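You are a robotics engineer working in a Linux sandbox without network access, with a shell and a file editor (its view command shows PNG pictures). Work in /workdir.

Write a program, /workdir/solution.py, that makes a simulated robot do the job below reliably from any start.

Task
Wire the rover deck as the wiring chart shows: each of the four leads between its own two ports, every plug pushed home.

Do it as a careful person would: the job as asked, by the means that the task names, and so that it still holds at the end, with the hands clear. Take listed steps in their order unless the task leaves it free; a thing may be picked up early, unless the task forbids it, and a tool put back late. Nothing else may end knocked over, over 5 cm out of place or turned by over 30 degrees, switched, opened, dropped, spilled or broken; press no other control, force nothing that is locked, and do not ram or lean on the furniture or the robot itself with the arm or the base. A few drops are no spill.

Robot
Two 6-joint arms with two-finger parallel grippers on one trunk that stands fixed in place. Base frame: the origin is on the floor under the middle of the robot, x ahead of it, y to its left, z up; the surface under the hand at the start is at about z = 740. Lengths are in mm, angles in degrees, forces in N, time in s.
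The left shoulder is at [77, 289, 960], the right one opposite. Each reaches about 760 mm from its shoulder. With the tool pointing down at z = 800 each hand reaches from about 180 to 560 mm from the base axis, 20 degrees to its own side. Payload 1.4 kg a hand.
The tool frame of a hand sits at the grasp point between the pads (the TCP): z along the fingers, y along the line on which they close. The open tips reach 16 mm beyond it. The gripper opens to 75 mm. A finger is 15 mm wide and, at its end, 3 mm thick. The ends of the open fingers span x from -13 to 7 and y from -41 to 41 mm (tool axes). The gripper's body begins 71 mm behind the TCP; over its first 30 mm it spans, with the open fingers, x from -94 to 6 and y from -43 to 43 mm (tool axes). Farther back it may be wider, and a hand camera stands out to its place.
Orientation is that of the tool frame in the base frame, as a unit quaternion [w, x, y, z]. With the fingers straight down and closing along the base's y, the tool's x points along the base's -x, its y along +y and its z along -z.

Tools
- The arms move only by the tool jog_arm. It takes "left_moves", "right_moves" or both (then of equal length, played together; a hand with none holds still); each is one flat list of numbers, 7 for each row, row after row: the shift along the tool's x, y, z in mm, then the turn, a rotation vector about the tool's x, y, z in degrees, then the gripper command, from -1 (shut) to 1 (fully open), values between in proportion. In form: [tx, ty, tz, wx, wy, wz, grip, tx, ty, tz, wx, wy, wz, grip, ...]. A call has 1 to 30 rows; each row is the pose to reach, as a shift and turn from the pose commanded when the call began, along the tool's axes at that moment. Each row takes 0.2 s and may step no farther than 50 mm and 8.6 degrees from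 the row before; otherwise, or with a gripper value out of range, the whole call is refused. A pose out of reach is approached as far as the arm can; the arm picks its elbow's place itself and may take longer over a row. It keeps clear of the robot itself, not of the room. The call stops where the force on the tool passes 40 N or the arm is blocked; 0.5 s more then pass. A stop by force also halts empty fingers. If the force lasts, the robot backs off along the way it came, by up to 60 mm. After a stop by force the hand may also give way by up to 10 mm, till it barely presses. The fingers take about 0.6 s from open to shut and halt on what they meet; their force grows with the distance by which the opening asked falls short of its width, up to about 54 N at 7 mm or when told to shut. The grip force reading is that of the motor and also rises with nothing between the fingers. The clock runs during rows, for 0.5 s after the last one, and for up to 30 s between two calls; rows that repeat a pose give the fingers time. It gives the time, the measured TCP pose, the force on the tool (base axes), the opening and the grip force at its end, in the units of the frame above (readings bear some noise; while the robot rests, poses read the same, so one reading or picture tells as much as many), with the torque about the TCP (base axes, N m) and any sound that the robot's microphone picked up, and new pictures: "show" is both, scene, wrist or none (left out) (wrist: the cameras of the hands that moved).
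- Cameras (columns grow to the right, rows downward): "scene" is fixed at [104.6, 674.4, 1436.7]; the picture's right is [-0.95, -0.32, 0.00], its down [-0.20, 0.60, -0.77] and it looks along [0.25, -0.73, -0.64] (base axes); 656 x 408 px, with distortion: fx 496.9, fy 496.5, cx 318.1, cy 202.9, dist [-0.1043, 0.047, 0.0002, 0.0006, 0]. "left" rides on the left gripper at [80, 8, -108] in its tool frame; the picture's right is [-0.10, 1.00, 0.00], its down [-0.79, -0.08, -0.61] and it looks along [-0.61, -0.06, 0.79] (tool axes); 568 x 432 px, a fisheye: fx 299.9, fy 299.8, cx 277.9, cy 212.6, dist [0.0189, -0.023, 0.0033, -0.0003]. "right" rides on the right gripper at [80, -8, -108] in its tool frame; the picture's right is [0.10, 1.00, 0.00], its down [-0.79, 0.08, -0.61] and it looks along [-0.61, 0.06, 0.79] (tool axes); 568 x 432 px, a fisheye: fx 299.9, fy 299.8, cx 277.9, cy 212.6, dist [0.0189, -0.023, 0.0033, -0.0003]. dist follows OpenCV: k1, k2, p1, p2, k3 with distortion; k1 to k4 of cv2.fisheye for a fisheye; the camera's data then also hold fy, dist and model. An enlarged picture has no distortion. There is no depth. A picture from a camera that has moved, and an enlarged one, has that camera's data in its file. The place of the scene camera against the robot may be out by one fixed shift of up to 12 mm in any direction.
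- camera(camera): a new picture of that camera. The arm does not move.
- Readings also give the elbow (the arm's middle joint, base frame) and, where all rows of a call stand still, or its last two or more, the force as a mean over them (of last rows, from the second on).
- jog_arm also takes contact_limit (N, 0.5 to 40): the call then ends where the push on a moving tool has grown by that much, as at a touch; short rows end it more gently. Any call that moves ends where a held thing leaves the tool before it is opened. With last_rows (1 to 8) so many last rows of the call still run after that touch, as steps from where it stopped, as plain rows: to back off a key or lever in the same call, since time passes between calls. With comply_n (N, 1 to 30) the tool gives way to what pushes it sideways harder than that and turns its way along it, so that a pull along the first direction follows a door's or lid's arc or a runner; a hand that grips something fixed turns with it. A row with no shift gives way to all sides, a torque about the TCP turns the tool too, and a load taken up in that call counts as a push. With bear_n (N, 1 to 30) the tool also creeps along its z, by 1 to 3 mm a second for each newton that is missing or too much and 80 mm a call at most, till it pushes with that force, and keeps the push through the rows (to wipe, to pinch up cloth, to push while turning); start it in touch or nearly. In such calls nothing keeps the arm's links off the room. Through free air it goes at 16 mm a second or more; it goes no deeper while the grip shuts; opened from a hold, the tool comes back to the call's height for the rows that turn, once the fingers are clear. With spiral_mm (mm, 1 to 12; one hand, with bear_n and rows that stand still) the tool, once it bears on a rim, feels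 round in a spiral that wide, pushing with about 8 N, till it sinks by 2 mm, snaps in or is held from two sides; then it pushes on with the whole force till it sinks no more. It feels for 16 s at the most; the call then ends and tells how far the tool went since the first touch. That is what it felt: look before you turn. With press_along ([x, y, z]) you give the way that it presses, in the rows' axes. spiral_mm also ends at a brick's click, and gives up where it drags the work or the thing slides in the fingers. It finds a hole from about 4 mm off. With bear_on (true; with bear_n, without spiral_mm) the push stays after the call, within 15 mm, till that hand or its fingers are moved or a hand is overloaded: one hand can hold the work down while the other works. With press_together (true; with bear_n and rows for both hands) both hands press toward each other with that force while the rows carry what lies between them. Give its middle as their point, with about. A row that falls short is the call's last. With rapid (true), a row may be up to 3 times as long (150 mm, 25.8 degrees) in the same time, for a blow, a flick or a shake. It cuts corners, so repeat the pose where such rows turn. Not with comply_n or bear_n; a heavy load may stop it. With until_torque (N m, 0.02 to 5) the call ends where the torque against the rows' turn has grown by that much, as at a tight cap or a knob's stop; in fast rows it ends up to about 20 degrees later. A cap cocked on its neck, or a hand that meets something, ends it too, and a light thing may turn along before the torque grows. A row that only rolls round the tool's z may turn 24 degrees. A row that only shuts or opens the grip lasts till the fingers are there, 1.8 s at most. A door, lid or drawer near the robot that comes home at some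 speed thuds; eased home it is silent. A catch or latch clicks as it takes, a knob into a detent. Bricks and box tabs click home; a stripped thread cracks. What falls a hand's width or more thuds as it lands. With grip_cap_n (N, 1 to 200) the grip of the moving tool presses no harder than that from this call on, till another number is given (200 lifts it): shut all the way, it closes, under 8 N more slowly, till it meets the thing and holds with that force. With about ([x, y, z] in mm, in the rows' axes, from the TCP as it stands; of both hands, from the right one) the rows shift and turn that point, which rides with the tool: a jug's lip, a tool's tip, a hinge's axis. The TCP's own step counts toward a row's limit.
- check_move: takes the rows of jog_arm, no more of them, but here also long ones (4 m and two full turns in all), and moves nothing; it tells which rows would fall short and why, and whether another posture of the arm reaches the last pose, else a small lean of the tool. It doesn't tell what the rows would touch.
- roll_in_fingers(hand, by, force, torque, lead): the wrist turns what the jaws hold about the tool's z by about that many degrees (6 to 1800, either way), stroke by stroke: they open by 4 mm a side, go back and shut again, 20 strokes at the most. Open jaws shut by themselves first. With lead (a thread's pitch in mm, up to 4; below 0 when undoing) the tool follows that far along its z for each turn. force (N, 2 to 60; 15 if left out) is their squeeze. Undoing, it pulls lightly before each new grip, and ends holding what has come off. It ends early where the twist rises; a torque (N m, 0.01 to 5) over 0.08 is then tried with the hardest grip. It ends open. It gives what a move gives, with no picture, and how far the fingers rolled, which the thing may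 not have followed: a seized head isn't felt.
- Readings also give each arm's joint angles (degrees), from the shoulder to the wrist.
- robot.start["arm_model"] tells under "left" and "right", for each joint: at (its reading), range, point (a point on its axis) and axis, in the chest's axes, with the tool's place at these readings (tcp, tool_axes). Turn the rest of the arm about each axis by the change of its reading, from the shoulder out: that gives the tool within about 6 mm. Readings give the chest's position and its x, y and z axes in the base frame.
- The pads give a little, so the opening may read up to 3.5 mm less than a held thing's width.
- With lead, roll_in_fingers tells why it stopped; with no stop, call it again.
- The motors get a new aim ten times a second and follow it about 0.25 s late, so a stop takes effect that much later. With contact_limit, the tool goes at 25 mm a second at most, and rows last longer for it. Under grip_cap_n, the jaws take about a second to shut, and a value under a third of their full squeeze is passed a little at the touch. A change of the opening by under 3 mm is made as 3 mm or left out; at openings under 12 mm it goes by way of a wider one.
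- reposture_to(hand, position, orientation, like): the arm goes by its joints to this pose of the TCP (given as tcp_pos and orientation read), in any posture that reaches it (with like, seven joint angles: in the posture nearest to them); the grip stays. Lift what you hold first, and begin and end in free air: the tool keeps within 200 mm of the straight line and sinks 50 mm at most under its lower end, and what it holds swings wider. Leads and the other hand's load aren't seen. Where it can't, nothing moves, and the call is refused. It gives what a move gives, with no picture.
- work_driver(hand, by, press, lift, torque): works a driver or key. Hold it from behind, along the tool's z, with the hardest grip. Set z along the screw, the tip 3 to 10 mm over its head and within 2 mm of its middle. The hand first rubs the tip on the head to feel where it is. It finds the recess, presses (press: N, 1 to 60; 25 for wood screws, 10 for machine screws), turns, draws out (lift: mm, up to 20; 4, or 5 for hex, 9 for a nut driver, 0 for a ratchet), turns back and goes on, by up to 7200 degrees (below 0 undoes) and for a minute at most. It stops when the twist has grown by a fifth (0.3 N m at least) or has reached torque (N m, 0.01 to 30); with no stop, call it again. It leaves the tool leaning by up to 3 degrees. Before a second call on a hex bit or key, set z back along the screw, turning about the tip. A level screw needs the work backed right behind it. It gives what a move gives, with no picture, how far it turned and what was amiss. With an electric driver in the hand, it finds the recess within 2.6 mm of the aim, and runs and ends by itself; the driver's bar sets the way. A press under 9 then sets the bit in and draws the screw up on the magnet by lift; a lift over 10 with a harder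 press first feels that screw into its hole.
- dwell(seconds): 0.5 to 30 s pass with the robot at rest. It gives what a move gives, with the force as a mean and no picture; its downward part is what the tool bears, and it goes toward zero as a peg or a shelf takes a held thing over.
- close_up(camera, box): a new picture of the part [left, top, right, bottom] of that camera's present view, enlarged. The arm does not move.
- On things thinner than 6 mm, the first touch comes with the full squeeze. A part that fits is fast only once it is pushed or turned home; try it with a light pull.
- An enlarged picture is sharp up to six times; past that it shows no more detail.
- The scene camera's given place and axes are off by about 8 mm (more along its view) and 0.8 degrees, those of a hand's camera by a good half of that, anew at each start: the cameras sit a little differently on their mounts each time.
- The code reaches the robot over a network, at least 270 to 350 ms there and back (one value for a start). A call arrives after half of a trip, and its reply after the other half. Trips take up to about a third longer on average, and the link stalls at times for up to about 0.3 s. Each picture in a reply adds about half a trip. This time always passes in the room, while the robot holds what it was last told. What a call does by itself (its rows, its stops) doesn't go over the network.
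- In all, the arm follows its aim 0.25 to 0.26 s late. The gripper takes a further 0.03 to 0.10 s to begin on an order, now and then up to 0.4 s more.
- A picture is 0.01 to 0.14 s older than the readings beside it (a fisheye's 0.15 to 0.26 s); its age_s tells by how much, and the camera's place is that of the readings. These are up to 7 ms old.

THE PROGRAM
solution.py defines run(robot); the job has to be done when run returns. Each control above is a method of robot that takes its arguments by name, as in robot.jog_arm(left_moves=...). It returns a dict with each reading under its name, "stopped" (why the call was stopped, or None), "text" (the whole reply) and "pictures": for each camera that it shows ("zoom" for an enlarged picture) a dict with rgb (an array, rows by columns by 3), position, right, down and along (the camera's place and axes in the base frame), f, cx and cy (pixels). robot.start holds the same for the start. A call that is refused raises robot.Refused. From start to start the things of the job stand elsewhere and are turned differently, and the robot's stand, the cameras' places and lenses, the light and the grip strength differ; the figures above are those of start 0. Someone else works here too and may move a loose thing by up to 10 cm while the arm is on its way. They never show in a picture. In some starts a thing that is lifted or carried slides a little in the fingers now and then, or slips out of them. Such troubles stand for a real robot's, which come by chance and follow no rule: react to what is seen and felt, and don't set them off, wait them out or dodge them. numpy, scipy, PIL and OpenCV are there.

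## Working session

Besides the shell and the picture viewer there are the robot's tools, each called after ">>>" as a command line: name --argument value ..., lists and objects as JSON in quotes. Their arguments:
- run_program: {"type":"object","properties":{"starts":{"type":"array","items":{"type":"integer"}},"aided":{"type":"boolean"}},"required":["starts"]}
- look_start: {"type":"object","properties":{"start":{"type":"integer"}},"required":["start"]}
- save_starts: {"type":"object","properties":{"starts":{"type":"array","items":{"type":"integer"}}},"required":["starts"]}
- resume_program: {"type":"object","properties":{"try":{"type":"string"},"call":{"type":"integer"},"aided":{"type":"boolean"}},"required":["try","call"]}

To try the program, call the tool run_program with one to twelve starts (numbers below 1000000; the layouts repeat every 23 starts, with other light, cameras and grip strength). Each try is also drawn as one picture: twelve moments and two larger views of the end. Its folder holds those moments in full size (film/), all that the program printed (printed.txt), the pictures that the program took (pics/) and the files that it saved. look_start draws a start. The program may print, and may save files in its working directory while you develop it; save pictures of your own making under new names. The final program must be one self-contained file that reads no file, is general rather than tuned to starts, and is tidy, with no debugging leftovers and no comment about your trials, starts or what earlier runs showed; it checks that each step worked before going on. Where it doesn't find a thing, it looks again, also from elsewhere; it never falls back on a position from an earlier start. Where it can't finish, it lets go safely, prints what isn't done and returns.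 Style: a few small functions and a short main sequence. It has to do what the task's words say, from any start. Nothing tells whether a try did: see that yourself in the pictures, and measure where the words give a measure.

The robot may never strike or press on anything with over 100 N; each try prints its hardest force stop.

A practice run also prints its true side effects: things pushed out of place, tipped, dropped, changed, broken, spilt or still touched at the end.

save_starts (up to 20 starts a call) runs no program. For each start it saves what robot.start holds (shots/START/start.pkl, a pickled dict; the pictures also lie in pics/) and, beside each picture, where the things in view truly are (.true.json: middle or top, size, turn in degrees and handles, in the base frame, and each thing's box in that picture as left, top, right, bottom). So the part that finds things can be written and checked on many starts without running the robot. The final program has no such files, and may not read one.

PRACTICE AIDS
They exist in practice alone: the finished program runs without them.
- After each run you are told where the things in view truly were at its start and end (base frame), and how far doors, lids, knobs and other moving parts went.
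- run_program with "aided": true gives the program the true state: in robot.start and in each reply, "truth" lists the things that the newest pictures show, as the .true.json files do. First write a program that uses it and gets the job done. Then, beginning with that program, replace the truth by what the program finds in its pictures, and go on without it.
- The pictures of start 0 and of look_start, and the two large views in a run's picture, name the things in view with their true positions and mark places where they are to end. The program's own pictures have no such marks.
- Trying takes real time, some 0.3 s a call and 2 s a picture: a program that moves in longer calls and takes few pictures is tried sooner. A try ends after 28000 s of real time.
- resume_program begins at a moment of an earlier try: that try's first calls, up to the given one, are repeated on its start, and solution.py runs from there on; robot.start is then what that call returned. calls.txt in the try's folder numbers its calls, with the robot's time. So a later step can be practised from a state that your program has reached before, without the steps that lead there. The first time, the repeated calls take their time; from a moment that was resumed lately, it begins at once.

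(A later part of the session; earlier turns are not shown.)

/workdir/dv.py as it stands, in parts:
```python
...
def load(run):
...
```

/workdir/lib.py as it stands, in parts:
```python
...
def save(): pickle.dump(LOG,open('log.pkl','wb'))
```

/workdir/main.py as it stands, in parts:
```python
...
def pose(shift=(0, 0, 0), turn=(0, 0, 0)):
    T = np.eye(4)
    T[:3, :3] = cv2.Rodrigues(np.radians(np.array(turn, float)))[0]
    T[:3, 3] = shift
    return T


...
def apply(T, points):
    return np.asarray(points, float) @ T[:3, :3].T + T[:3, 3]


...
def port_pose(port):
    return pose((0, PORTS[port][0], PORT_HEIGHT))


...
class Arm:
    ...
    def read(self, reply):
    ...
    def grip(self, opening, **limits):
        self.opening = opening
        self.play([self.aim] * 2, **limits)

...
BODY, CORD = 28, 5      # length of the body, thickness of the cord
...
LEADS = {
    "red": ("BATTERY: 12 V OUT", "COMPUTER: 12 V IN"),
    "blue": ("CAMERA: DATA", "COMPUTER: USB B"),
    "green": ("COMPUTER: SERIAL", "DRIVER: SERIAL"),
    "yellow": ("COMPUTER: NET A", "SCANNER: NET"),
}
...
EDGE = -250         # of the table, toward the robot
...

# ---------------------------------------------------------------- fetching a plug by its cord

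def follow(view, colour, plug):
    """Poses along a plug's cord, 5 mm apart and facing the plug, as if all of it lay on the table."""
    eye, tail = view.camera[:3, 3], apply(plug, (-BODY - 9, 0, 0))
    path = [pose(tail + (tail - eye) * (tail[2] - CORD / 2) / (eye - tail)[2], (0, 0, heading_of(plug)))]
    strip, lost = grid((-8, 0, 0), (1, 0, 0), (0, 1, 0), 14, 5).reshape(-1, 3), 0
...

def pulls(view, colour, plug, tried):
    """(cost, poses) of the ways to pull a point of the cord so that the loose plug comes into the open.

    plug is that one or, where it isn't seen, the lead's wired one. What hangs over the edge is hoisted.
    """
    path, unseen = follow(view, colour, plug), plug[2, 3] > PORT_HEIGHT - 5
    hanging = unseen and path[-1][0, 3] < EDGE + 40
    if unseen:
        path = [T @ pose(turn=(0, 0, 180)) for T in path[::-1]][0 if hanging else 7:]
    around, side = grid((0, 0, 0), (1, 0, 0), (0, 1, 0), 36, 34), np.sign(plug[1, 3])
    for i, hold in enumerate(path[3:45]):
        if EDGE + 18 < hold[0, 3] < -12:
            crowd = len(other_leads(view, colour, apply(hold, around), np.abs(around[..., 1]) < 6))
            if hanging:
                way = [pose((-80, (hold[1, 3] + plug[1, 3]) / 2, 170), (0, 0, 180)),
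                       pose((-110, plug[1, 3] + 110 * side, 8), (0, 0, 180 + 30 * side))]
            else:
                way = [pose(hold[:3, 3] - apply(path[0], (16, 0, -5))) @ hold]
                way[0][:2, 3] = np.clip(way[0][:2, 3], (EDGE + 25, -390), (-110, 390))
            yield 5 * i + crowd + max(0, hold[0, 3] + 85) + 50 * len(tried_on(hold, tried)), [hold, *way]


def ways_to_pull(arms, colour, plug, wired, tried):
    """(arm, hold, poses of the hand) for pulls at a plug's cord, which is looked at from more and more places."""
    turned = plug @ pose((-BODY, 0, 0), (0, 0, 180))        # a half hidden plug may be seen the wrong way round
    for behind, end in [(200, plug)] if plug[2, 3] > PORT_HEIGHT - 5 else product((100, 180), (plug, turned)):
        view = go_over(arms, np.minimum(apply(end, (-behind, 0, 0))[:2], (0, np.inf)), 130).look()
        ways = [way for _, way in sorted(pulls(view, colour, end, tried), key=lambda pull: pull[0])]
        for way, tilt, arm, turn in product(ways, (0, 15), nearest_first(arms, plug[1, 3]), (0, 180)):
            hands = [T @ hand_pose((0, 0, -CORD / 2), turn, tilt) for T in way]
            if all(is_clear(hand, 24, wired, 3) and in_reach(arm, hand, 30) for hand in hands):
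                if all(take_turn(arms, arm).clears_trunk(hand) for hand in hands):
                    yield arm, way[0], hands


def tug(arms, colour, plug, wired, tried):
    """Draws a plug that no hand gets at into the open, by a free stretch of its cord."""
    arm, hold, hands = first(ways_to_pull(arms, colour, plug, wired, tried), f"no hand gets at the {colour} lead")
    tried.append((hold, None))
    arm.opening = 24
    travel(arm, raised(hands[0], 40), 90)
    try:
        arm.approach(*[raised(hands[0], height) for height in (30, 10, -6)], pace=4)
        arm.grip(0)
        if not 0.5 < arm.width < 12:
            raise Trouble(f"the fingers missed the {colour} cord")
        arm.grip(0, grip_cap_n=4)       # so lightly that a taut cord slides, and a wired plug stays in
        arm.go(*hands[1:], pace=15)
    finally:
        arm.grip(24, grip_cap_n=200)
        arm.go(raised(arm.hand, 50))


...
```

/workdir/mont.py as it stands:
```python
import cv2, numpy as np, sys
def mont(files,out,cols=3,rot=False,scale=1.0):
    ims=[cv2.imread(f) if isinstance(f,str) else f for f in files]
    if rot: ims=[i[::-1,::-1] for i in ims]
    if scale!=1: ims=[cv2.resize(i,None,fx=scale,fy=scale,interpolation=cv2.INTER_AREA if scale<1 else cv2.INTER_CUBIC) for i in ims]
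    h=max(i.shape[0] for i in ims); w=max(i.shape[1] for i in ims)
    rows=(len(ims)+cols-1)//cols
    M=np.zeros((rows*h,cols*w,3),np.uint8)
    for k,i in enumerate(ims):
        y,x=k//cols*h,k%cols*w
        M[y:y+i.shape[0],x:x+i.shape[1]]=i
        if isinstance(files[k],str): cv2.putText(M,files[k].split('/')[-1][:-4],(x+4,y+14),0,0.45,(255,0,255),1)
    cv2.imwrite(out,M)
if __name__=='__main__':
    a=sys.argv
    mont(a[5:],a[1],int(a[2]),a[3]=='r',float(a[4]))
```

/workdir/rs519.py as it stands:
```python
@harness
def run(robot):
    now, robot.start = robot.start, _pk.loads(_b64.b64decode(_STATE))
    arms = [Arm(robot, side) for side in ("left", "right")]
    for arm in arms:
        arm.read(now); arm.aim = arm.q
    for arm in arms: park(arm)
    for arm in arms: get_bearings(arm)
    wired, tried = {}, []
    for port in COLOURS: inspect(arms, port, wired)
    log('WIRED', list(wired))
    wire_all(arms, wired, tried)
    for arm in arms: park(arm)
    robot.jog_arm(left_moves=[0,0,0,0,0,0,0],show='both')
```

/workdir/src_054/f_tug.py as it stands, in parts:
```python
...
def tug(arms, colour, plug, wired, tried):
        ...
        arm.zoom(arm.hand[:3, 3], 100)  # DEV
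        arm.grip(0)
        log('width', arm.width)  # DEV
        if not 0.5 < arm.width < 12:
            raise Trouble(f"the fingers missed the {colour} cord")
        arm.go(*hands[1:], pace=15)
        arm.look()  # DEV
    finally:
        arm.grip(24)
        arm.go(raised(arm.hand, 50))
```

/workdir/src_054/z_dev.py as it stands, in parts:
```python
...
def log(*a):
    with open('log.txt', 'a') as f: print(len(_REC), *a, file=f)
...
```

```bash
cd /workdir && grep -v " reg \|CHECKPOINT\|held\|candidate" runs/060_start519/log.txt | cut -c1-190 | sed -n 9,200p; python3 - <<'E'
from dv import *
from PIL import Image, ImageDraw
import re
st,rec=load('060_start519')
L=open('runs/060_start519/log.txt').read().split('\n')
ns=[]
for l in L:
    if ' TUG ' in l: ns.append(int(l.split()[0])-1)
    if ' pulled ' in l: ns.append(int(l.split()[0]))
ns=ns[:20]
M=Image.new('RGB',(400*5,320*4))
for k,n in enumerate(ns):
    p=list(rec[n][2]['pictures'].values())[0]
    i=Image.open(p['file']).convert('RGB').crop((60,0,510,360)).resize((400,320),Image.LANCZOS)
    ImageDraw.Draw(i).text((5,5),str(n+1),fill=(255,0,255)); M.paste(i,((k%5)*400,(k//5)*320))
M.save('/tmp/t519.png')
E
```

```text
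54 WIRED ['BATTERY: 12 V OUT', 'CAMERA: DATA', 'COMPUTER: SERIAL', 'DRIVER: SERIAL', 'SCANNER: NET']
68 TROUBLE (skip) no hand gets at the blue plug
71 TUG blue [-14.25 152.2    5.56   1.12   1.73 -93.47] 100 32
73 PULL left 0 0 [array([-67.09, 331.45,   2.5 ,  31.52]), array([-121.15,  390.  ,    7.5 ,   31.52])]
76 down [-1.12  0.42  3.61] [-1.9  0.1  7. ]
78 width 1.9
79 eased 3.6
80 pulled [ 15.36 -41.95   2.51] [ 6.  -6.9  1.1] 4.1
85 inspect CAMERA: DATA 0.79 [-1.31  0.34  0.    0.35  0.98 -4.4 ]
87 inspect COMPUTER: USB B 0.00 [0. 0. 0. 0. 0. 0.]
93 TROUBLE (skip) no hand gets at the blue plug
96 TUG blue [-10.73 177.68   6.1    0.32  -0.92 -88.49] 100 42
97 REPLY None ['left hand would fall short: row 1, 2 (row 1: joint 6 at its end (1 is at the shoulder); short by 89.0 mm and 108.0 degrees; another posture of the arm reaches the last pose)'
98 REPLY None ['left hand would fall short: row 1, 2 (row 1: joint 6 at its end (1 is at the shoulder); short by 153.0 mm and 110.0 degrees; another posture of the arm reaches the last pose)
98 PULL left 0 180 [array([-40.2 , 313.59,   2.5 , -58.49]), array([-110.  ,  390.  ,    7.5 ,  -58.49])]
101 down [0.19 0.39 4.27] [-1.5 -1.   8. ]
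103 width 1.4
104 eased 3.6
105 pulled [  3.25 -14.21   1.39] [ 2.9 -2.1 -1.3] 3.6
108 RESEAT CAMERA: DATA
112 width 16.1
113 push 
114 push 
118 inspect CAMERA: DATA 1.00 [-1.02  0.33  0.    0.15  0.58 -4.04]
120 inspect CAMERA: DATA 1.00 [-1.09  0.29  0.   -0.27  0.91 -4.12]
122 inspect COMPUTER: USB B 0.00 [0. 0. 0. 0. 0. 0.]
128 TROUBLE (skip) no hand gets at the blue plug
129 REPLY None ['left hand would fall short: row 1 (row 1: joint 4 at its end (1 is at the shoulder); short by 7.0 mm and 2.0 degrees; another posture of the arm reaches the last pose)']
131 TUG blue [-18.04 231.92   6.18  -1.24  -0.12 -65.92] 100 24
133 PULL left 0 180 [array([-42.17, 277.22,   2.5 , -70.92]), array([-110.  ,  304.05,    7.5 ,  -70.92])]
136 down [ 0.37 -0.85  2.76] [-1.5  1.6  8.1]
138 width 1.9
139 eased 3.6
140 pulled [ 4.59 -2.18  0.86] [ 3.3  0.3 -2.2] 3.6
143 RESEAT CAMERA: DATA
147 width 16.3
148 REPLY stopped in row 7 (left hand): the arm was blocked; the commanded pose is now the measured one ['heard: pop']
148 push 
149 push 
154 inspect CAMERA: DATA 0.09 [-1.42  0.09  0.   -1.62  1.13 -0.55]
163 cover 433 0 45.33333333333333
168 cover 57 0 0.0
168 JOB blue COMPUTER: USB B [-15.82 162.78  23.87 -21.14] left 21 35 [  9.09 144.24  30.68] None
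170 pick [-13.67 165.49  10.29  25.07  -5.27 -20.06] hand [-4.02 -2.81 36.2 ]
172 pick [-13.88 162.83  11.05  25.22  -5.62 -20.32] hand [-1.47  2.09 12.27]
173 down [-0.75  0.32  1.77] [-0.9  0.2  5.3]
174 width 16.1
174 lift 10 [0. 0. 0.]
181 at [-17.18   0.58   0.46   0.6   -0.53  -0.73] model [-16.53   1.82   0.51]
184 push 
185 at [-5.87 -0.5   1.12  1.31  2.7  -1.68] model [-5.49 -0.4   1.24]
186 REPLY None ['heard: snap']
186 push snap
187 push snap
191 inspect COMPUTER: USB B 0.98 [ 0.51 -0.12  0.    1.69 -0.62 -0.57]
193 inspect CAMERA: DATA 0.00 [0. 0. 0. 0. 0. 0.]
195 inspect COMPUTER: USB B 0.96 [ 0.38 -0.12  0.    1.23  0.34 -0.65]
202 REPLY None ['left hand would fall short: row 1 (row 1: joint 4 at its end (1 is at the shoulder); short by 15.0 mm and 5.0 degrees; another posture of the arm reaches the last pose)']
206 cover 0 0 36.651998276172506
206 JOB blue over [-10.48  87.06  92.48 -44.17] left 30 28 [  7.33 155.05  41.55] [-86.38  61.48  44.16 -69.48]
208 pick [-10.7   86.38  10.17  93.23 -54.93 -44.83] hand [-1.05  0.54 38.91]
210 pick [-10.03  83.81  10.91  93.11 -57.65 -42.21] hand [-2.7   3.93 10.47]
211 down [-0.53  0.51  0.82] [-0.5 -0.5  4.1]
212 width 11.3
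219 inspect CAMERA: DATA 0.00 [0. 0. 0. 0. 0. 0.]
221 inspect COMPUTER: USB B 0.98 [ 0.42 -0.09  0.    1.33 -0.09 -0.85]
229 cover 160 1 26.590686298249636
229 JOB blue over [-87.12  63.56  88.65 -63.02] left 19 28 [  7.33 155.05  41.55] [-86.38  11.48  44.16 -69.48]
231 pick [-86.06  63.43   9.36  88.01 -99.47 -59.98] hand [-2.46  1.09 41.07]
233 pick [-85.56  62.77  11.45  88.35 -99.52 -60.13] hand [-1.48  0.14  8.25]
234 down [-1.51  0.49 -0.66] [0.1 0.1 2.5]
235 width 11.0
242 inspect CAMERA: DATA 0.00 [0. 0. 0. 0. 0. 0.]
244 inspect COMPUTER: USB B 0.97 [ 0.38 -0.12  0.    1.2   0.33 -0.92]
252 cover 156 0 30.04711535782359
252 JOB blue over [-79.06  39.18  83.37 -64.96] left 9 28 [  4.91 157.8   27.82] [-106.38   11.48   44.16  -69.48]
254 pick [-78.4   38.44   9.52  79.69 -80.88 -63.23] hand [-1.45  0.24 38.57]
256 pick [-77.5   38.92  10.3   80.33 -81.72 -61.99] hand [-1.9   0.45 11.83]
257 down [-1.32 -0.22  0.54] [-0.3 -0.4  5.2]
258 width 11.0
273 cover 0 0 0.0
273 JOB yellow COMPUTER: NET A [-212.89 -148.3    -0.12   97.45] right 21 34 [  0. 147.   0.] None
276 pick [-216.24 -148.21    4.86    1.11   -0.33   97.32] hand [ 1.95 -0.57 35.83]
278 pick [-215.68 -148.32    5.27    0.6    -0.34   97.25] hand [-2.77 -0.12 10.59]
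279 down [-1.53 -1.18  0.08] [-0.9 -1.6  7.3]
280 width 14.9
288 at [-19.64   1.44   1.81  -0.44   0.17   0.44] model [-18.68   1.01   0.54]
291 REPLY None ['heard: snap']
291 push snap
292 push snap
296 inspect COMPUTER: NET A 1.00 [ 0.24 -0.28  0.   -0.46  0.43  0.21]
305 cover 0 0 0.0
305 JOB red COMPUTER: 12 V IN [-152.19   47.3     0.12 -106.89] left 21 31 [  0. 147.   0.] None
308 pick [-150.48   45.94    8.63   -0.22   -0.95 -106.64] hand [-2.66  1.12 37.87]
310 pick [-149.68   46.28    9.37   -0.16   -1.34 -106.53] hand [-3.05  0.89 10.05]
311 down [0.04 0.04 0.46] [ 0.4 -0.4  4.8]
312 width 12.0
320 at [-15.55   0.39   0.83   0.69  -0.66  -0.34] model [-15.93   1.57   0.54]
323 REPLY None ['heard: snap']
324 push snap
325 push snap
329 inspect COMPUTER: 12 V IN 0.97 [ 0.3  -0.01  0.    0.36  2.88  0.11]
331 inspect CAMERA: DATA 0.00 [0. 0. 0. 0. 0. 0.]
333 inspect COMPUTER: USB B 0.98 [ 0.46 -0.11  0.    1.67 -0.49 -0.73]
341 REPLY None ["left hand would fall short: row 2 (row 2: the arm would meet the robot's body; short by 10.0 mm and 0.0 degrees; no clear posture reaches the last pose from here; it does wi
342 cover 130 0 25.0
342 JOB blue over [-84.22  34.33  66.79 -73.54] left 19 28 [  0. 160.   0.] [-86.38 -13.52  44.16 -69.48]
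344 pick [-84.26  33.98   8.79  64.92 -72.34 -72.88] hand [ 0.73 -0.22 38.05]
346 pick [-83.22  33.94   9.72  65.42 -72.22 -73.18] hand [-1.84 -0.2  10.37]
347 down [ 0.25 -0.16 -0.11] [0.2 0.3 1.6]
348 width 11.0
354 inspect CAMERA: DATA 0.00 [0. 0. 0. 0. 0. 0.]
356 inspect COMPUTER: USB B 0.94 [ 0.34 -0.12  0.    1.21 -0.23 -0.62]
364 REPLY None ["left hand would fall short: row 2 (row 2: the arm would meet the robot's body; short by 5.0 mm and 0.0 degrees; no clear posture reaches the last pose from here; it does wit
365 cover 158 16 58.63333333333333
365 JOB blue over [-67.82  17.4   79.33 -65.67] left 9 28 [  3.8  146.52  12.82] [-106.38  -13.52   44.16  -69.48]
368 pick [-66.71  15.02   7.87  78.97 -56.32 -65.96] hand [-3.17  2.55 37.98]
370 pick [-64.25  15.54   8.04  73.46 -64.87 -62.38] hand [-2.6  -1.56 16.12]
371 down [-0.1  -3.38  3.43] [-1.5 -0.8  3.7]
372 width 11.3
379 inspect CAMERA: DATA 0.00 [0. 0. 0. 0. 0. 0.]
381 inspect COMPUTER: USB B 0.96 [-0.34 -0.09  0.    0.82  0.48 -0.82]
385 REPLY None ['left hand would fall short: row 1 (row 1: joint 4 at its end (1 is at the shoulder); short by 15.0 mm and 5.0 degrees; another posture of the arm reaches the last pose)']
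389 REPLY None ["left hand would fall short: row 2 (row 2: the arm would meet the robot's body; short by 11.0 mm and 0.0 degrees; no clear posture reaches the last pose from here; it does wi
390 REPLY None ["left hand would fall short: row 2 (row 2: the arm would meet the robot's body; short by 11.0 mm and 0.0 degrees; no clear posture reaches the last pose from here; it does wi
391 REPLY None ["left hand would fall short: row 2 (row 2: the arm would meet the robot's body; short by 11.0 mm and 0.0 degrees; no clear posture reaches the last pose from here; it does wi
392 cover 78 0 25.0
392 JOB blue over [-88.09  11.61 -58.51 -62.5 ] left 19 28 [  0. 160.   0.] [-86.38 -38.52  44.16 -69.48]
394 pick [-87.56  10.79   9.61 -65.88  72.65 -66.57] hand [ 0.12  1.41 39.37]
396 pick [-87.52  11.13   9.77 -65.17  73.8  -65.28] hand [-0.59  0.04 11.98]
397 down [-2.53  1.24 -2.32] [-0.5  0.1  1.9]
398 width 11.0
404 inspect CAMERA: DATA 0.00 [0. 0. 0. 0. 0. 0.]
406 inspect COMPUTER: USB B 0.98 [-0.16 -0.16  0.    1.03 -0.31 -0.2 ]
414 REPLY None ["left hand would fall short: row 2 (row 2: the arm would meet the robot's body; short by 3.0 mm and 0.0 degrees; no clear posture reaches the last pose from here; it does wit
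415 cover 170 0 39.63333333333333
415 JOB blue over [-62.49   3.27  80.45 -63.96] left 9 28 [  7.58 145.08  25.58] [-106.38  -13.52   44.16  -69.48]
418 pick [-59.71   1.4    7.78  79.25 -56.2  -59.71] hand [-3.5   3.16 39.12]
420 pick [-58.76   2.98   9.1   80.   -54.38 -59.04] hand [-1.02 -2.07  9.42]
421 down [ 0.84 -1.99  1.91] [ 0.9 -0.9  1.9]
422 REPLY stopped in row 1 (left hand): the force on the tool passed its limit at 40 N (the readings are from after the stop); the commanded pose is now the measured one []
424 TROUBLE the left arm halted: stopped in row 1 (left hand): the force on the tool passed its limit at 40 N (the readings are from after the stop); the commanded pose is now the measured o
427 inspect CAMERA: DATA 0.00 [0. 0. 0. 0. 0. 0.]
429 inspect COMPUTER: USB B 0.93 [-0.19 -0.07  0.    1.   -0.77 -0.74]
435 TROUBLE (skip) no hand gets at the blue plug
436 REPLY None ['left hand would fall short: row 1 (row 1: joint 4 at its end (1 is at the shoulder); short by 110.0 mm and 117.0 degrees; another posture of the arm reaches the last pose)']
439 TUG blue [-53.5    5.1    5.07  79.62 -53.71 -58.4 ] 100 30
441 PULL left 15 0 [array([-77.09,  61.18,   2.5 , -66.78]), array([-110.  ,   98.57,    7.5 ,  -66.78])]
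443 down [0.51 0.38 3.24] [-2.1 -0.3  8.1]
445 width 2.9
446 eased 6.2
447 pulled [ 34.62 -24.33  10.68] [ 5.6 -6.1 -2.4] 6.2
452 inspect CAMERA: DATA 0.00 [0. 0. 0. 0. 0. 0.]
454 inspect COMPUTER: USB B 0.98 [-0.18  0.32  0.    2.42  0.64 -3.76]
462 cover 150 7 74.13333333333333
462 JOB blue over [-62.12  13.31  79.19 -58.41] left 9 28 [  7.58 145.08  25.58] [-106.38   11.48   44.16  -69.48]
465 pick [-60.04  11.33   8.23  79.24 -55.47 -56.72] hand [-2.24  2.7  36.48]
467 pick [-60.65  11.67   8.26  79.11 -55.31 -56.84] hand [ 6.79 -4.52 21.35]
468 down [ 8.61 -6.28 18.15] [-6.7  2.6 11.8]
469 width 0.0
471 TROUBLE the fingers did not close on the blue plug alone
473 inspect CAMERA: DATA 0.00 [0. 0. 0. 0. 0. 0.]
475 inspect COMPUTER: USB B 0.99 [-0.8  -0.4   0.   -0.47 -2.46  3.14]
483 REPLY None ["left hand would fall short: row 2 (row 2: the arm would meet the robot's body; short by 5.0 mm and 0.0 degrees; no clear posture reaches the last pose from here; it does wit
484 REPLY None ["left hand would fall short: row 2 (row 2: the arm would meet the robot's body; short by 3.0 mm and 0.0 degrees; no clear posture reaches the last pose from here; it does wit
485 cover 121 23 69.46666666666667
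485 JOB blue over [-64.62   9.65 -72.94 -54.52] left 30 28 [  3.8  146.52  12.82] [-86.38 -38.52  44.16 -69.48]
488 pick [-62.94   5.5    7.98 -74.49  59.38 -56.07] hand [-2.32  4.14 39.14]
490 pick [-61.73   7.4    9.06 -75.01  58.14 -61.03] hand [-1.72 -2.39 11.53]
491 down [ 4.81 -3.6   5.21] [-1.1 -0.3  3.7]
492 width 11.0
499 inspect CAMERA: DATA 0.00 [0. 0. 0. 0. 0. 0.]
501 inspect COMPUTER: USB B 0.98 [-0.85 -0.42  0.   -0.38 -0.78  3.18]
509 cover 131 0 25.0
509 JOB blue over [-76.9   -2.29  78.1  -72.52] left 19 28 [  0. 160.   0.] [-106.38  -38.52   44.16  -69.48]
512 pick [-75.8   -5.08   9.41  75.26 -61.66 -71.47] hand [ 0.78  1.8  36.29]
514 pick [-74.57  -3.34   9.77  75.47 -61.07 -71.77] hand [-0.76 -1.44 14.15]
515 down [-0.53  0.57  2.11] [-0.8 -0.4  1.7]
516 width 11.0
520 RESEAT COMPUTER: USB B
524 width 16.1
525 push 
526 push 
530 inspect COMPUTER: USB B 0.96 [-0.37 -0.27  0.    0.45 -2.01  2.53]
532 inspect CAMERA: DATA 0.00 [0. 0. 0. 0. 0. 0.]
534 inspect COMPUTER: USB B 0.99 [-0.54 -0.3   0.    0.19 -0.46  2.31]
542 REPLY None ["left hand would fall short: row 2 (row 2: the arm would meet the robot's body; short by 9.0 mm and 0.0 degrees; no clear posture reaches the last pose from here; it does wit
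543 REPLY None ["left hand would fall short: row 2 (row 2: the arm would meet the robot's body; short by 9.0 mm and 0.0 degrees; no clear posture reaches the last pose from here; it does wit
544 REPLY None ["left hand would fall short: row 2 (row 2: the arm would meet the robot's body; short by 9.0 mm and 0.0 degrees; no clear posture reaches the last pose from here; it does wit
545 cover 72 0 28.0
545 JOB blue over [-85.37  -9.55  74.03 -68.64] left 19 28 [  0. 160.   0.] [-86.38 -63.52  44.16 -69.48]
548 pick [-84.37 -12.94   9.6   72.67 -64.99 -67.5 ] hand [-2.3   5.19 37.26]
```

View /tmp/t519.png

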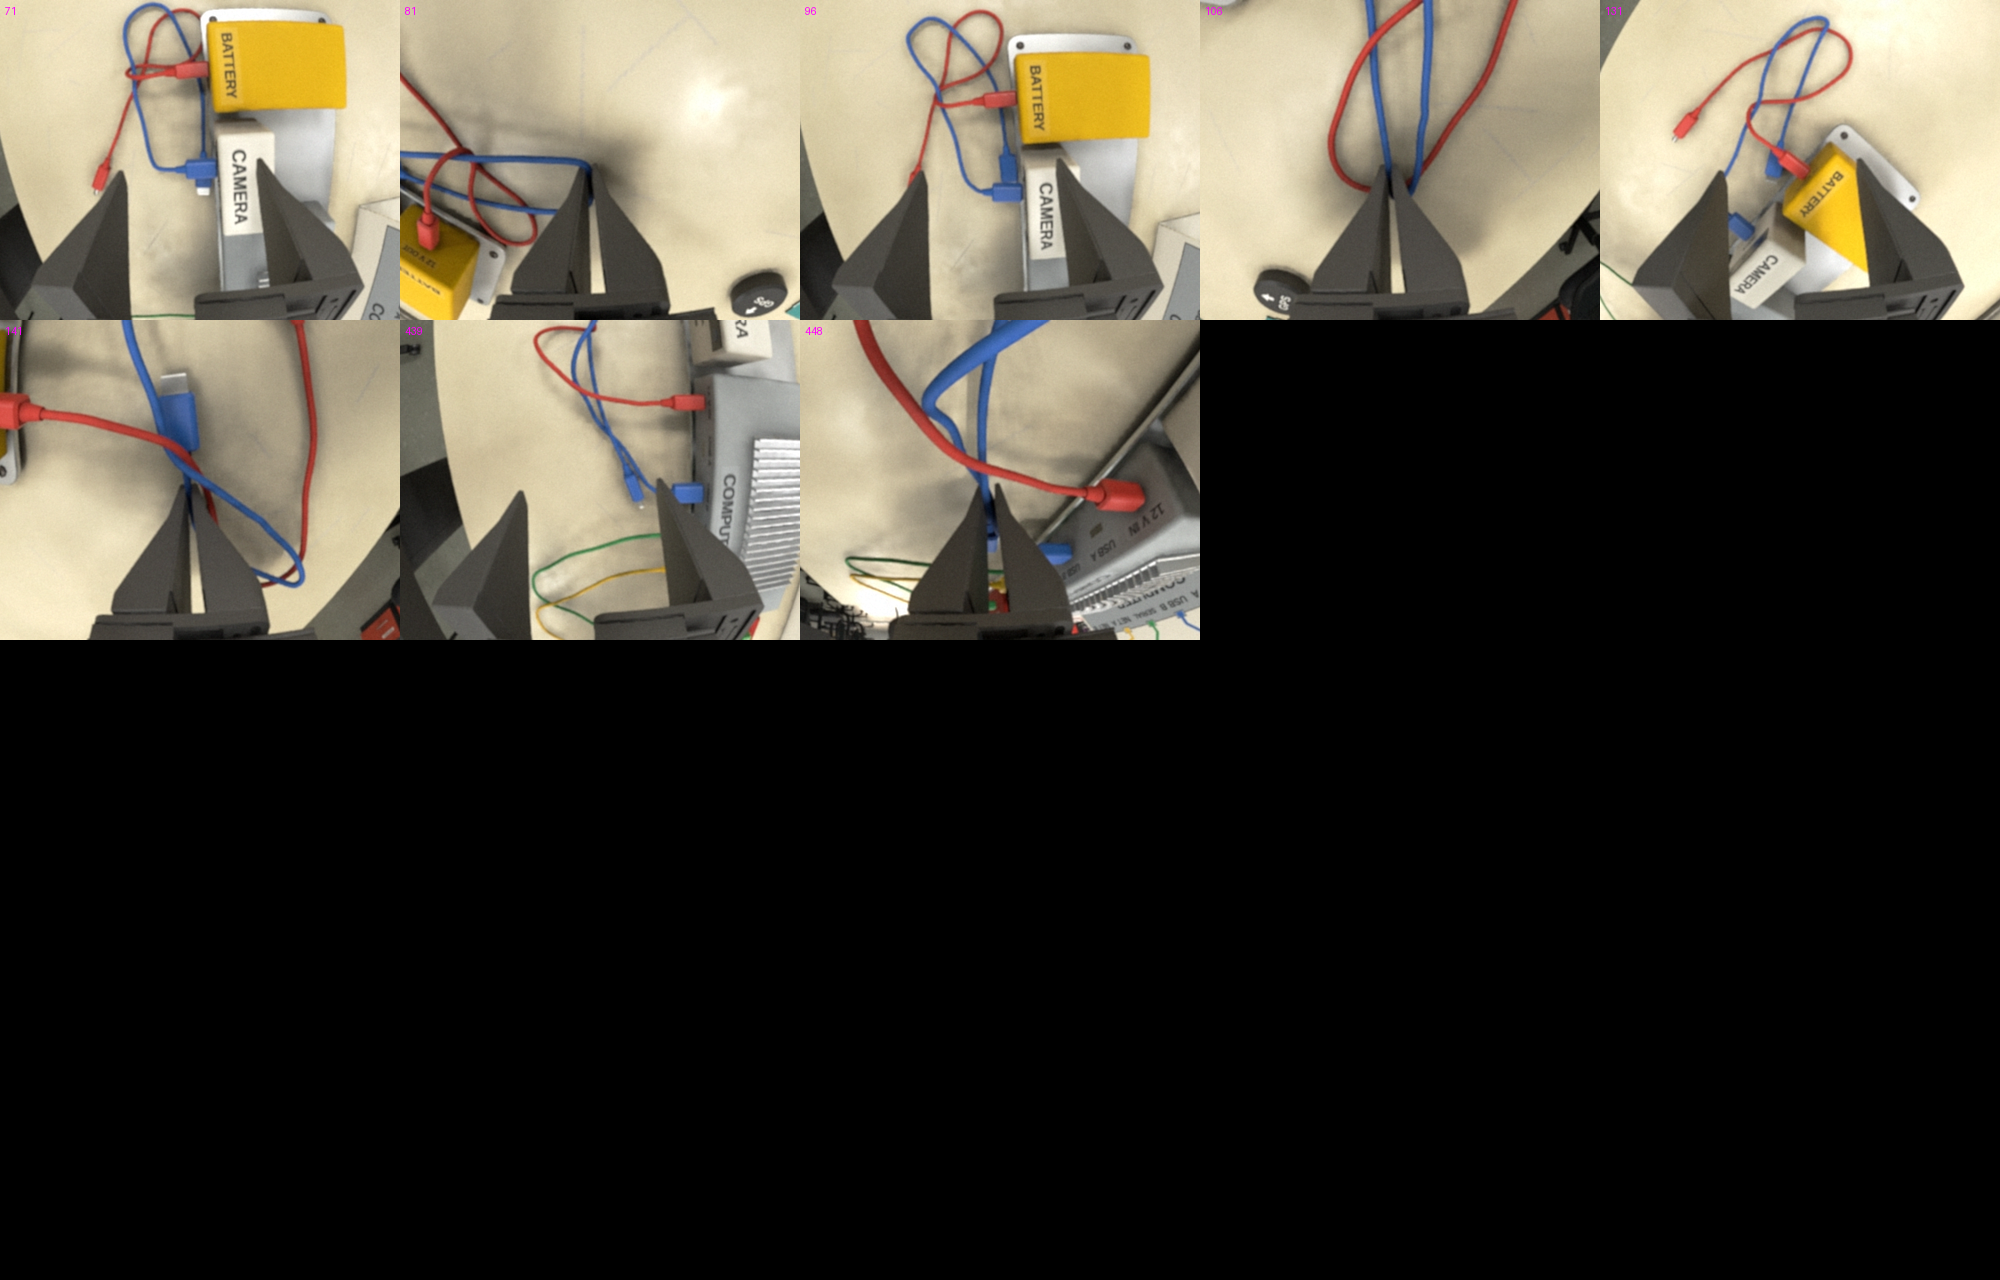

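```bash
cd /workdir && cp src_054/c_arm.py src/c_arm.py && python3 - <<'E'
p='/workdir/src/f_tug.py'
s=open(p).read()
def sub(a,b):
    global s
    assert s.count(a)==1,a
    s=s.replace(a,b)
sub('''        arm.grip(0, grip_cap_n=4)       # so lightly that a taut cord slides, and a wired plug stays in
        log('eased', arm.width)  # DEV
''','')
sub('arm.grip(24, grip_cap_n=200)','arm.grip(24)')
sub('''# ---------------------------------------------------------------- fetching a plug by its cord

''','''# ---------------------------------------------------------------- fetching a plug by its cord

CORD_LENGTH = 350       # of the shortest lead


''')
sub('''def pulls(view, colour, plug, tried):''','''def tethered(goal, port, slack):
    """A pose drawn toward the plug in a port till so much slack cord reaches from there."""
    away = (goal[:3, 3] - apply(port_pose(port), (-BODY - 9, 0, 0))) * [1, 1, 0]
    return pose(-away * max(0, 1 - slack / norm(away))) @ goal


def pulls(view, colour, plug, wired, tried):''')
sub('enumerate(path[3:45]):','enumerate(path[3:45], 3):')
sub('''(EDGE + 25, -390), (-110, 390))
''','''(EDGE + 25, -390), (-110, 390))
                for port in wired.keys() & LEADS[colour]:
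                    way = [tethered(way[0], port, 5 * (len(path) - i) if unseen else CORD_LENGTH - 5 * i)]
''')
sub('pulls(view, colour, end, tried)','pulls(view, colour, end, wired, tried)')
open(p,'w').write(s)
E
sh build.sh rs519.py shots/519/start.pkl; python3 -c "import solution"; awk '{ if (length>120) print FILENAME": "FNR": "length }' main.py; diff final_054.py main.py
```

```text
992a993,995
> CORD_LENGTH = 350       # of the shortest lead
> 
> 
1008c1011,1017
< def pulls(view, colour, plug, tried):
---
> def tethered(goal, port, slack):
>     """A pose drawn toward the plug in a port till so much slack cord reaches from there."""
>     away = (goal[:3, 3] - apply(port_pose(port), (-BODY - 9, 0, 0))) * [1, 1, 0]
>     return pose(-away * max(0, 1 - slack / norm(away))) @ goal
> 
> 
> def pulls(view, colour, plug, wired, tried):
1018c1027
<     for i, hold in enumerate(path[3:45]):
---
>     for i, hold in enumerate(path[3:45], 3):
1026c1035,1037
<                 way[0][0, 3] = np.clip(way[0][0, 3], EDGE + 25, -110)
---
>                 way[0][:2, 3] = np.clip(way[0][:2, 3], (EDGE + 25, -390), (-110, 390))
>                 for port in wired.keys() & LEADS[colour]:
>                     way = [tethered(way[0], port, 5 * (len(path) - i) if unseen else CORD_LENGTH - 5 * i)]
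1029a1041,1053
> def ways_to_pull(arms, colour, plug, wired, tried):
>     """(arm, hold, poses of the hand) for pulls at a plug's cord, which is looked at from more and more places."""
>     turned = plug @ pose((-BODY, 0, 0), (0, 0, 180))        # a half hidden plug may be seen the wrong way round
>     for behind, end in [(200, plug)] if plug[2, 3] > PORT_HEIGHT - 5 else product((100, 180), (plug, turned)):
>         view = go_over(arms, np.minimum(apply(end, (-behind, 0, 0))[:2], (0, np.inf)), 130).look()
>         ways = [way for _, way in sorted(pulls(view, colour, end, wired, tried), key=lambda pull: pull[0])]
>         for way, tilt, arm, turn in product(ways, (0, 15), nearest_first(arms, plug[1, 3]), (0, 180)):
>             hands = [T @ hand_pose((0, 0, -CORD / 2), turn, tilt) for T in way]
>             if all(is_clear(hand, 24, wired, 3) and in_reach(arm, hand, 30) for hand in hands):
>                 if all(take_turn(arms, arm).clears_trunk(hand) for hand in hands):
>                     yield arm, way[0], hands
> 
> 
1032,1041c1056,1057
<     view = go_over(arms, apply(plug, (-200 if plug[2, 3] > PORT_HEIGHT - 5 else -100, 0, 0)), 130).look()
<     ways = [way for _, way in sorted(pulls(view, colour, plug, tried), key=lambda pull: pull[0])]
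<     for way, tilt, arm, turn in product(ways, (0, 15), nearest_first(arms, plug[1, 3]), (0, 180)):
<         hands = [T @ hand_pose((0, 0, -CORD / 2), turn, tilt) for T in way]
<         if all(is_clear(hand, 24, wired, 3) and in_reach(arm, hand, 30) for hand in hands):
<             if all(take_turn(arms, arm).clears_trunk(hand) for hand in hands):
<                 break
<     else:
<         raise Trouble(f"no hand gets at the {colour} lead")
<     tried.append((way[0], None))
---
>     arm, hold, hands = first(ways_to_pull(arms, colour, plug, wired, tried), f"no hand gets at the {colour} lead")
>     tried.append((hold, None))
```

>>> resume_program --try "055_start519" --call 314

```text
start 519: the program ran to its end; ended at 1521 s after 404 calls; force stops 0; side effects: none; picture: runs/061_start519/film.png
truly, at the start (base frame, mm): red deck lead middle [356.0, 208.0, 744.0]; red plug middle [286.0, 121.0, 746.0], turned 156.0 degrees; red plug middle [329.0, 100.0, 746.0], turned 154.0 degrees; blue deck lead middle [380.0, 238.0, 746.0]; blue plug middle [414.0, 131.0, 746.0], turned -150.0 degrees; blue plug middle [453.0, 154.0, 746.0], turned -150.0 degrees; green deck lead middle [434.0, -225.0, 743.0]; green plug middle [417.0, -112.0, 746.0], turned -3.0 degrees; green plug middle [463.0, -114.0, 746.0], turned -3.0 degrees; yellow deck lead middle [339.0, -211.0, 743.0]; yellow plug middle [264.0, -113.0, 747.0], turned 27.0 degrees; yellow plug middle [305.0, -93.0, 747.0], turned 27.0 degrees
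truly, at the end (base frame, mm): red deck lead middle [376.0, 213.0, 758.0]; red plug middle [466.0, 150.0, 776.0], turned -91.0 degrees; red plug middle [466.0, 312.0, 775.0], turned -89.0 degrees; blue deck lead middle [398.0, 193.0, 767.0]; blue plug middle [465.0, 226.0, 775.0], turned -92.0 degrees; blue plug middle [466.0, 71.0, 776.0], turned -91.0 degrees; green deck lead middle [363.0, -44.0, 759.0]; green plug middle [468.0, 30.0, 776.0], turned -90.0 degrees; green plug middle [468.0, -122.0, 776.0], turned -91.0 degrees; yellow deck lead middle [358.0, -110.0, 758.0]; yellow plug middle [468.0, -10.0, 776.0], turned -89.0 degrees; yellow plug middle [468.0, -210.0, 776.0], turned -91.0 degrees; gps receiver middle [410.0, 570.0, 748.0], turned -90.0 degrees; teal mailer right inner wall middle [373.0, 667.0, 741.0], turned to 0.0 degrees (shut 90.0, open 0.0); teal mailer right wall top middle [373.0, 699.0, 741.0], turned to 0.0 degrees (shut 90.0, open 0.0); teal mailer right front ear middle [291.0, 741.0, 741.0], turned to -0.0 degrees (shut 90.0, open 0.0)
truly, parts that move: teal mailer right inner wall turns from 90 (shut) to 0 (open) degrees: 0 at the start, 0 to 0 on the way, 0 at the end; teal mailer right back ear turns from 90 (shut) to 0 (open) degrees: 0 at the start, 0 to 0 on the way, 0 at the end; teal mailer right lid wing turns from 90 (shut) to 0 (open) degrees: 0 at the start, 0 to 0 on the way, 0 at the end; teal mailer right wall top turns from 90 (shut) to 0 (open) degrees: 0 at the start, 0 to 0 on the way, 0 at the end; teal mailer right outer wall turns from 90 (shut) to 0 (open) degrees: -0 at the start, -0 to -0 on the way, -0 at the end; teal mailer right front ear turns from 90 (shut) to 0 (open) degrees: -0 at the start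, -0 to -0 on the way, -0 at the end
Trying again: something keeps the fingers from the blue plug
```

```bash
cd /workdir && grep -v " reg \|CHECKPOINT\|held\|candidate\| pick \|fall short" runs/061_start519/log.txt | cut -c1-190 | sed -n 9,200p; cat > tugs.py <<'E'
from dv import *
from PIL import Image, ImageDraw
run=sys.argv[1]; st,rec=load(run)
L=open(sorted(glob.glob(f'runs/{run}*'))[0]+'/log.txt').read().split('\n')
ns=[]
for l in L:
    if ' TUG ' in l: ns.append(int(l.split()[0])-1)
    if ' pulled ' in l: ns.append(int(l.split()[0]))
ns=ns[:20]
M=Image.new('RGB',(400*5,320*((len(ns)+4)//5)))
for k,n in enumerate(ns):
    p=list(rec[n][2]['pictures'].values())[0]
    i=Image.open(p['file']).convert('RGB').crop((60,0,510,360)).resize((400,320),Image.LANCZOS)
    ImageDraw.Draw(i).text((5,5),str(n+1),fill=(255,0,255)); M.paste(i,((k%5)*400,(k//5)*320))
M.save('/tmp/t519.png')
E
python3 tugs.py 061_start519
```

```text
54 WIRED ['BATTERY: 12 V OUT', 'CAMERA: DATA', 'COMPUTER: SERIAL', 'DRIVER: SERIAL', 'SCANNER: NET']
68 TROUBLE (skip) no hand gets at the blue plug
71 TUG blue [-14.28 152.37   5.56   1.08   1.76 -93.43] 100 31
73 PULL left 0 0 [array([-62.95, 334.13,   2.5 ,  21.55]), array([-95.23, 340.13,   7.5 ,  21.55])]
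75 down [-0.37 -0.39  4.11] [1.1 0.5 6.9]
77 width 1.7
78 pulled [11.17 -0.58  0.09] [6.  0.4 0.5] 1.7
83 inspect CAMERA: DATA 0.68 [-0.02  0.24  0.    0.44  1.22 -1.49]
85 inspect COMPUTER: USB B 0.00 [0. 0. 0. 0. 0. 0.]
99 TROUBLE (skip) the blue plug is not where it was
102 TUG blue [-12.05 168.36   5.19   8.36  -3.05 -88.61] 100 40
104 PULL left 0 180 [array([-29.44, 310.74,   2.5 , -63.55]), array([-110.  ,  390.  ,    7.5 ,  -63.55])]
107 down [-0.54  0.08  3.91] [-2.8 -0.1  8. ]
109 width 1.7
110 pulled [  3.63 -19.27   2.56] [ 4.3 -2.5 -1.2] 1.7
115 inspect CAMERA: DATA 1.00 [-0.53  0.32  0.    0.27  1.6  -3.89]
117 inspect COMPUTER: USB B 0.00 [0. 0. 0. 0. 0. 0.]
123 TROUBLE (skip) no hand gets at the blue plug
126 TUG blue [-16.45 225.36   6.2   -0.43  -0.73 -62.72] 100 25
128 PULL left 0 180 [array([-49.48, 282.63,   2.5 , -62.72]), array([-110.  ,  321.91,    7.5 ,  -62.72])]
131 down [-1.06 -0.71  2.57] [-3.  -1.2  6.5]
133 width 1.9
134 pulled [ 6.83 -4.01 -0.54] [ 2.2  0.1 -2.4] 1.9
140 inspect CAMERA: DATA 1.00 [-0.54  0.31  0.    0.53  1.6  -3.89]
142 inspect COMPUTER: USB B 0.00 [0. 0. 0. 0. 0. 0.]
148 TROUBLE (skip) no hand gets at the blue plug
151 TUG blue [-17.16 238.66   6.4   -0.17  -1.8  -51.34] 100 25
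153 PULL left 0 180 [array([-60.98, 288.47,   2.5 , -56.35]), array([-110.  ,  322.42,    7.5 ,  -56.35])]
156 down [ 0.67 -0.41  2.72] [-1.7  0.2  7.5]
158 width 1.7
159 pulled [ 2.49 -4.35  0.32] [ 3.6  0.3 -2. ] 1.7
172 cover 0 0 0.0
172 JOB yellow COMPUTER: NET A [-212.84 -148.72   -0.32   97.46] right 21 34 [  0. 147.   0.] None
178 down [-1.88 -1.59  0.43] [ 0.1 -0.5  7.7]
179 width 15.1
187 at [-19.6   -0.42   1.76  -0.09  -0.28   0.33] model [-19.12  -0.97   0.73]
190 REPLY None ['heard: snap']
190 push snap
191 push snap
195 inspect COMPUTER: NET A 1.00 [ 0.19 -0.3   0.   -0.81  0.31  0.58]
204 cover 0 0 0.0
204 JOB red COMPUTER: 12 V IN [-90.07 143.65  -0.27 -59.2 ] left 21 31 [  0. 147.   0.] None
209 down [-0.89  0.49  0.71] [-3.2  0.4  5.3]
210 width 12.0
217 at [-17.39  -0.87   1.11   0.9   -0.5   -0.59] model [-16.9    0.39   0.62]
220 REPLY None ['heard: snap']
221 push snap
222 push snap
226 inspect COMPUTER: 12 V IN 0.96 [0.33 0.   0.   0.46 2.97 0.04]
228 inspect CAMERA: DATA 1.00 [-0.6   0.24  0.    0.67  1.79 -3.21]
230 inspect COMPUTER: USB B 0.00 [0. 0. 0. 0. 0. 0.]
236 TROUBLE (skip) no hand gets at the blue plug
239 TUG blue [-17.27 249.35   6.26  -0.01  -1.1  -29.79] 100 25
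241 PULL left 15 0 [array([-83.73, 286.61,   2.5 , -34.79]), array([-132.62,  313.8 ,    7.5 ,  -34.79])]
243 down [0.07 1.71 3.15] [-1.4 -0.5  9.6]
245 width 2.2
246 pulled [ 2.98  1.42 -0.93] [ 3.4 -0.7 -2.1] 2.2
251 inspect CAMERA: DATA 1.00 [-0.55  0.26  0.    0.52  1.18 -3.56]
253 inspect COMPUTER: USB B 0.00 [0. 0. 0. 0. 0. 0.]
261 cover 414 0 11.5
261 JOB blue COMPUTER: USB B [-32.76 276.53  -0.36  -9.43] left 25 30 [ 14.86 141.35  -5.12] None
266 down [ 6.68 -2.01 15.52] [-6.4  0.2 13.9]
270 inspect COMPUTER: USB B 0.00 [0. 0. 0. 0. 0. 0.]
270 TROUBLE something keeps the fingers from the blue plug
272 inspect CAMERA: DATA 1.00 [-0.76  0.28  0.    0.75  2.07 -3.49]
274 inspect COMPUTER: USB B 0.00 [0. 0. 0. 0. 0. 0.]
280 TROUBLE (skip) no hand gets at the blue plug
283 TUG blue [-27.   277.58   6.17  -0.63  -0.64  -8.98] 100 25
285 PULL left 15 0 [array([-97.34, 288.24,   2.5 , -13.97]), array([-147.73,  295.75,    7.5 ,  -13.97])]
287 down [-0.86  0.27  3.15] [-2.7  0.1 10.4]
289 width 1.9
290 pulled [ 2.55  1.78 -0.21] [ 2.   0.4 -2.3] 1.9
295 inspect CAMERA: DATA 1.00 [-0.68  0.32  0.    0.69  1.41 -3.69]
297 inspect COMPUTER: USB B 0.00 [0. 0. 0. 0. 0. 0.]
305 cover 0 0 2.5
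305 JOB blue COMPUTER: USB B [-43.88 292.89  -0.54   3.13] left 21 35 [  0. 142.   0.] None
310 down [-1.94 -0.3   0.36] [-3.1  0.8  7.1]
311 width 16.1
318 at [-18.14   1.47   0.5    0.33  -0.95  -0.62] model [-17.28   2.3    0.28]
321 push 
322 at [-7.57 -0.17  1.13  1.45  3.04 -1.57] model [-6.27  1.35  0.45]
323 REPLY None ['heard: snap']
323 push snap
324 push snap
328 inspect COMPUTER: USB B 0.96 [ 0.23 -0.07  0.    0.08  1.09 -1.09]
331 inspect SCANNER: NET 1.00 [-0.19  0.27  0.    1.43  5.1  -0.43]
333 inspect DRIVER: SERIAL 0.97 [-0.    0.11  0.    0.76  3.22 -0.26]
335 inspect COMPUTER: NET A 1.00 [ 0.14 -0.19  0.    0.74  0.58  0.77]
337 inspect COMPUTER: SERIAL 1.00 [ 0.12 -0.1   0.    1.15  0.8   0.38]
340 inspect COMPUTER: USB B 0.96 [ 0.19 -0.06  0.    1.52  0.82 -1.1 ]
342 inspect COMPUTER: 12 V IN 0.98 [ 0.14  0.06  0.    0.49  2.05 -0.57]
344 inspect CAMERA: DATA 1.00 [-0.67  0.12  0.    0.13  0.16 -2.55]
346 inspect BATTERY: 12 V OUT 0.97 [-1.07 -0.06  0.   -2.3   0.97  1.19]
346 RESEAT BATTERY: 12 V OUT
350 width 12.2
351 push 
352 push 
356 inspect BATTERY: 12 V OUT 1.00 [-0.74  0.07  0.   -1.01  0.73  0.89]
359 inspect SCANNER: NET 0.99 [-0.22  0.29  0.    2.2   5.4  -0.36]
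361 inspect DRIVER: SERIAL 0.98 [-0.03  0.12  0.    1.04  3.29 -0.2 ]
363 inspect COMPUTER: NET A 1.00 [ 0.2  -0.28  0.   -0.53  0.22  0.61]
365 inspect COMPUTER: SERIAL 1.00 [ 0.15 -0.09  0.    1.33  0.55  0.38]
368 inspect COMPUTER: USB B 0.97 [ 0.27 -0.01  0.    1.93  0.22 -1.09]
370 inspect COMPUTER: 12 V IN 0.99 [ 0.11  0.    0.   -0.08  2.32 -0.63]
372 inspect CAMERA: DATA 1.00 [-0.84  0.16  0.    0.37  1.21 -2.41]
374 inspect BATTERY: 12 V OUT 0.99 [-0.73  0.06  0.   -1.27  0.91  0.92]
374 RESEAT CAMERA: DATA
378 width 16.3
379 push 
380 push 
384 inspect CAMERA: DATA 0.99 [-0.81  0.09  0.    0.91  0.87 -1.59]
387 inspect SCANNER: NET 1.00 [-0.18  0.29  0.    1.9   5.22 -0.44]
389 inspect DRIVER: SERIAL 0.98 [-0.05  0.12  0.    0.94  3.67 -0.2 ]
391 inspect COMPUTER: NET A 1.00 [ 0.14 -0.3   0.   -0.66  0.53  0.58]
393 inspect COMPUTER: SERIAL 1.00 [ 0.15 -0.12  0.    0.94  0.61  0.31]
396 inspect COMPUTER: USB B 0.94 [ 0.24 -0.02  0.    1.25  0.67 -1.29]
398 inspect COMPUTER: 12 V IN 0.99 [ 0.14  0.01  0.    0.4   1.86 -0.49]
400 inspect CAMERA: DATA 0.99 [-0.77  0.05  0.    0.17  0.72 -1.7 ]
402 inspect BATTERY: 12 V OUT 0.99 [-0.94  0.08  0.   -1.22  2.44  0.89]
404 real time 1128.238734960556 cpu 64.529152325 {'close_up': (113, 154), 'reposture_to': (2, 2), 'check_move': (36, 20), 'jog_arm': (224, 845), 'camera': (29, 46)}
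```

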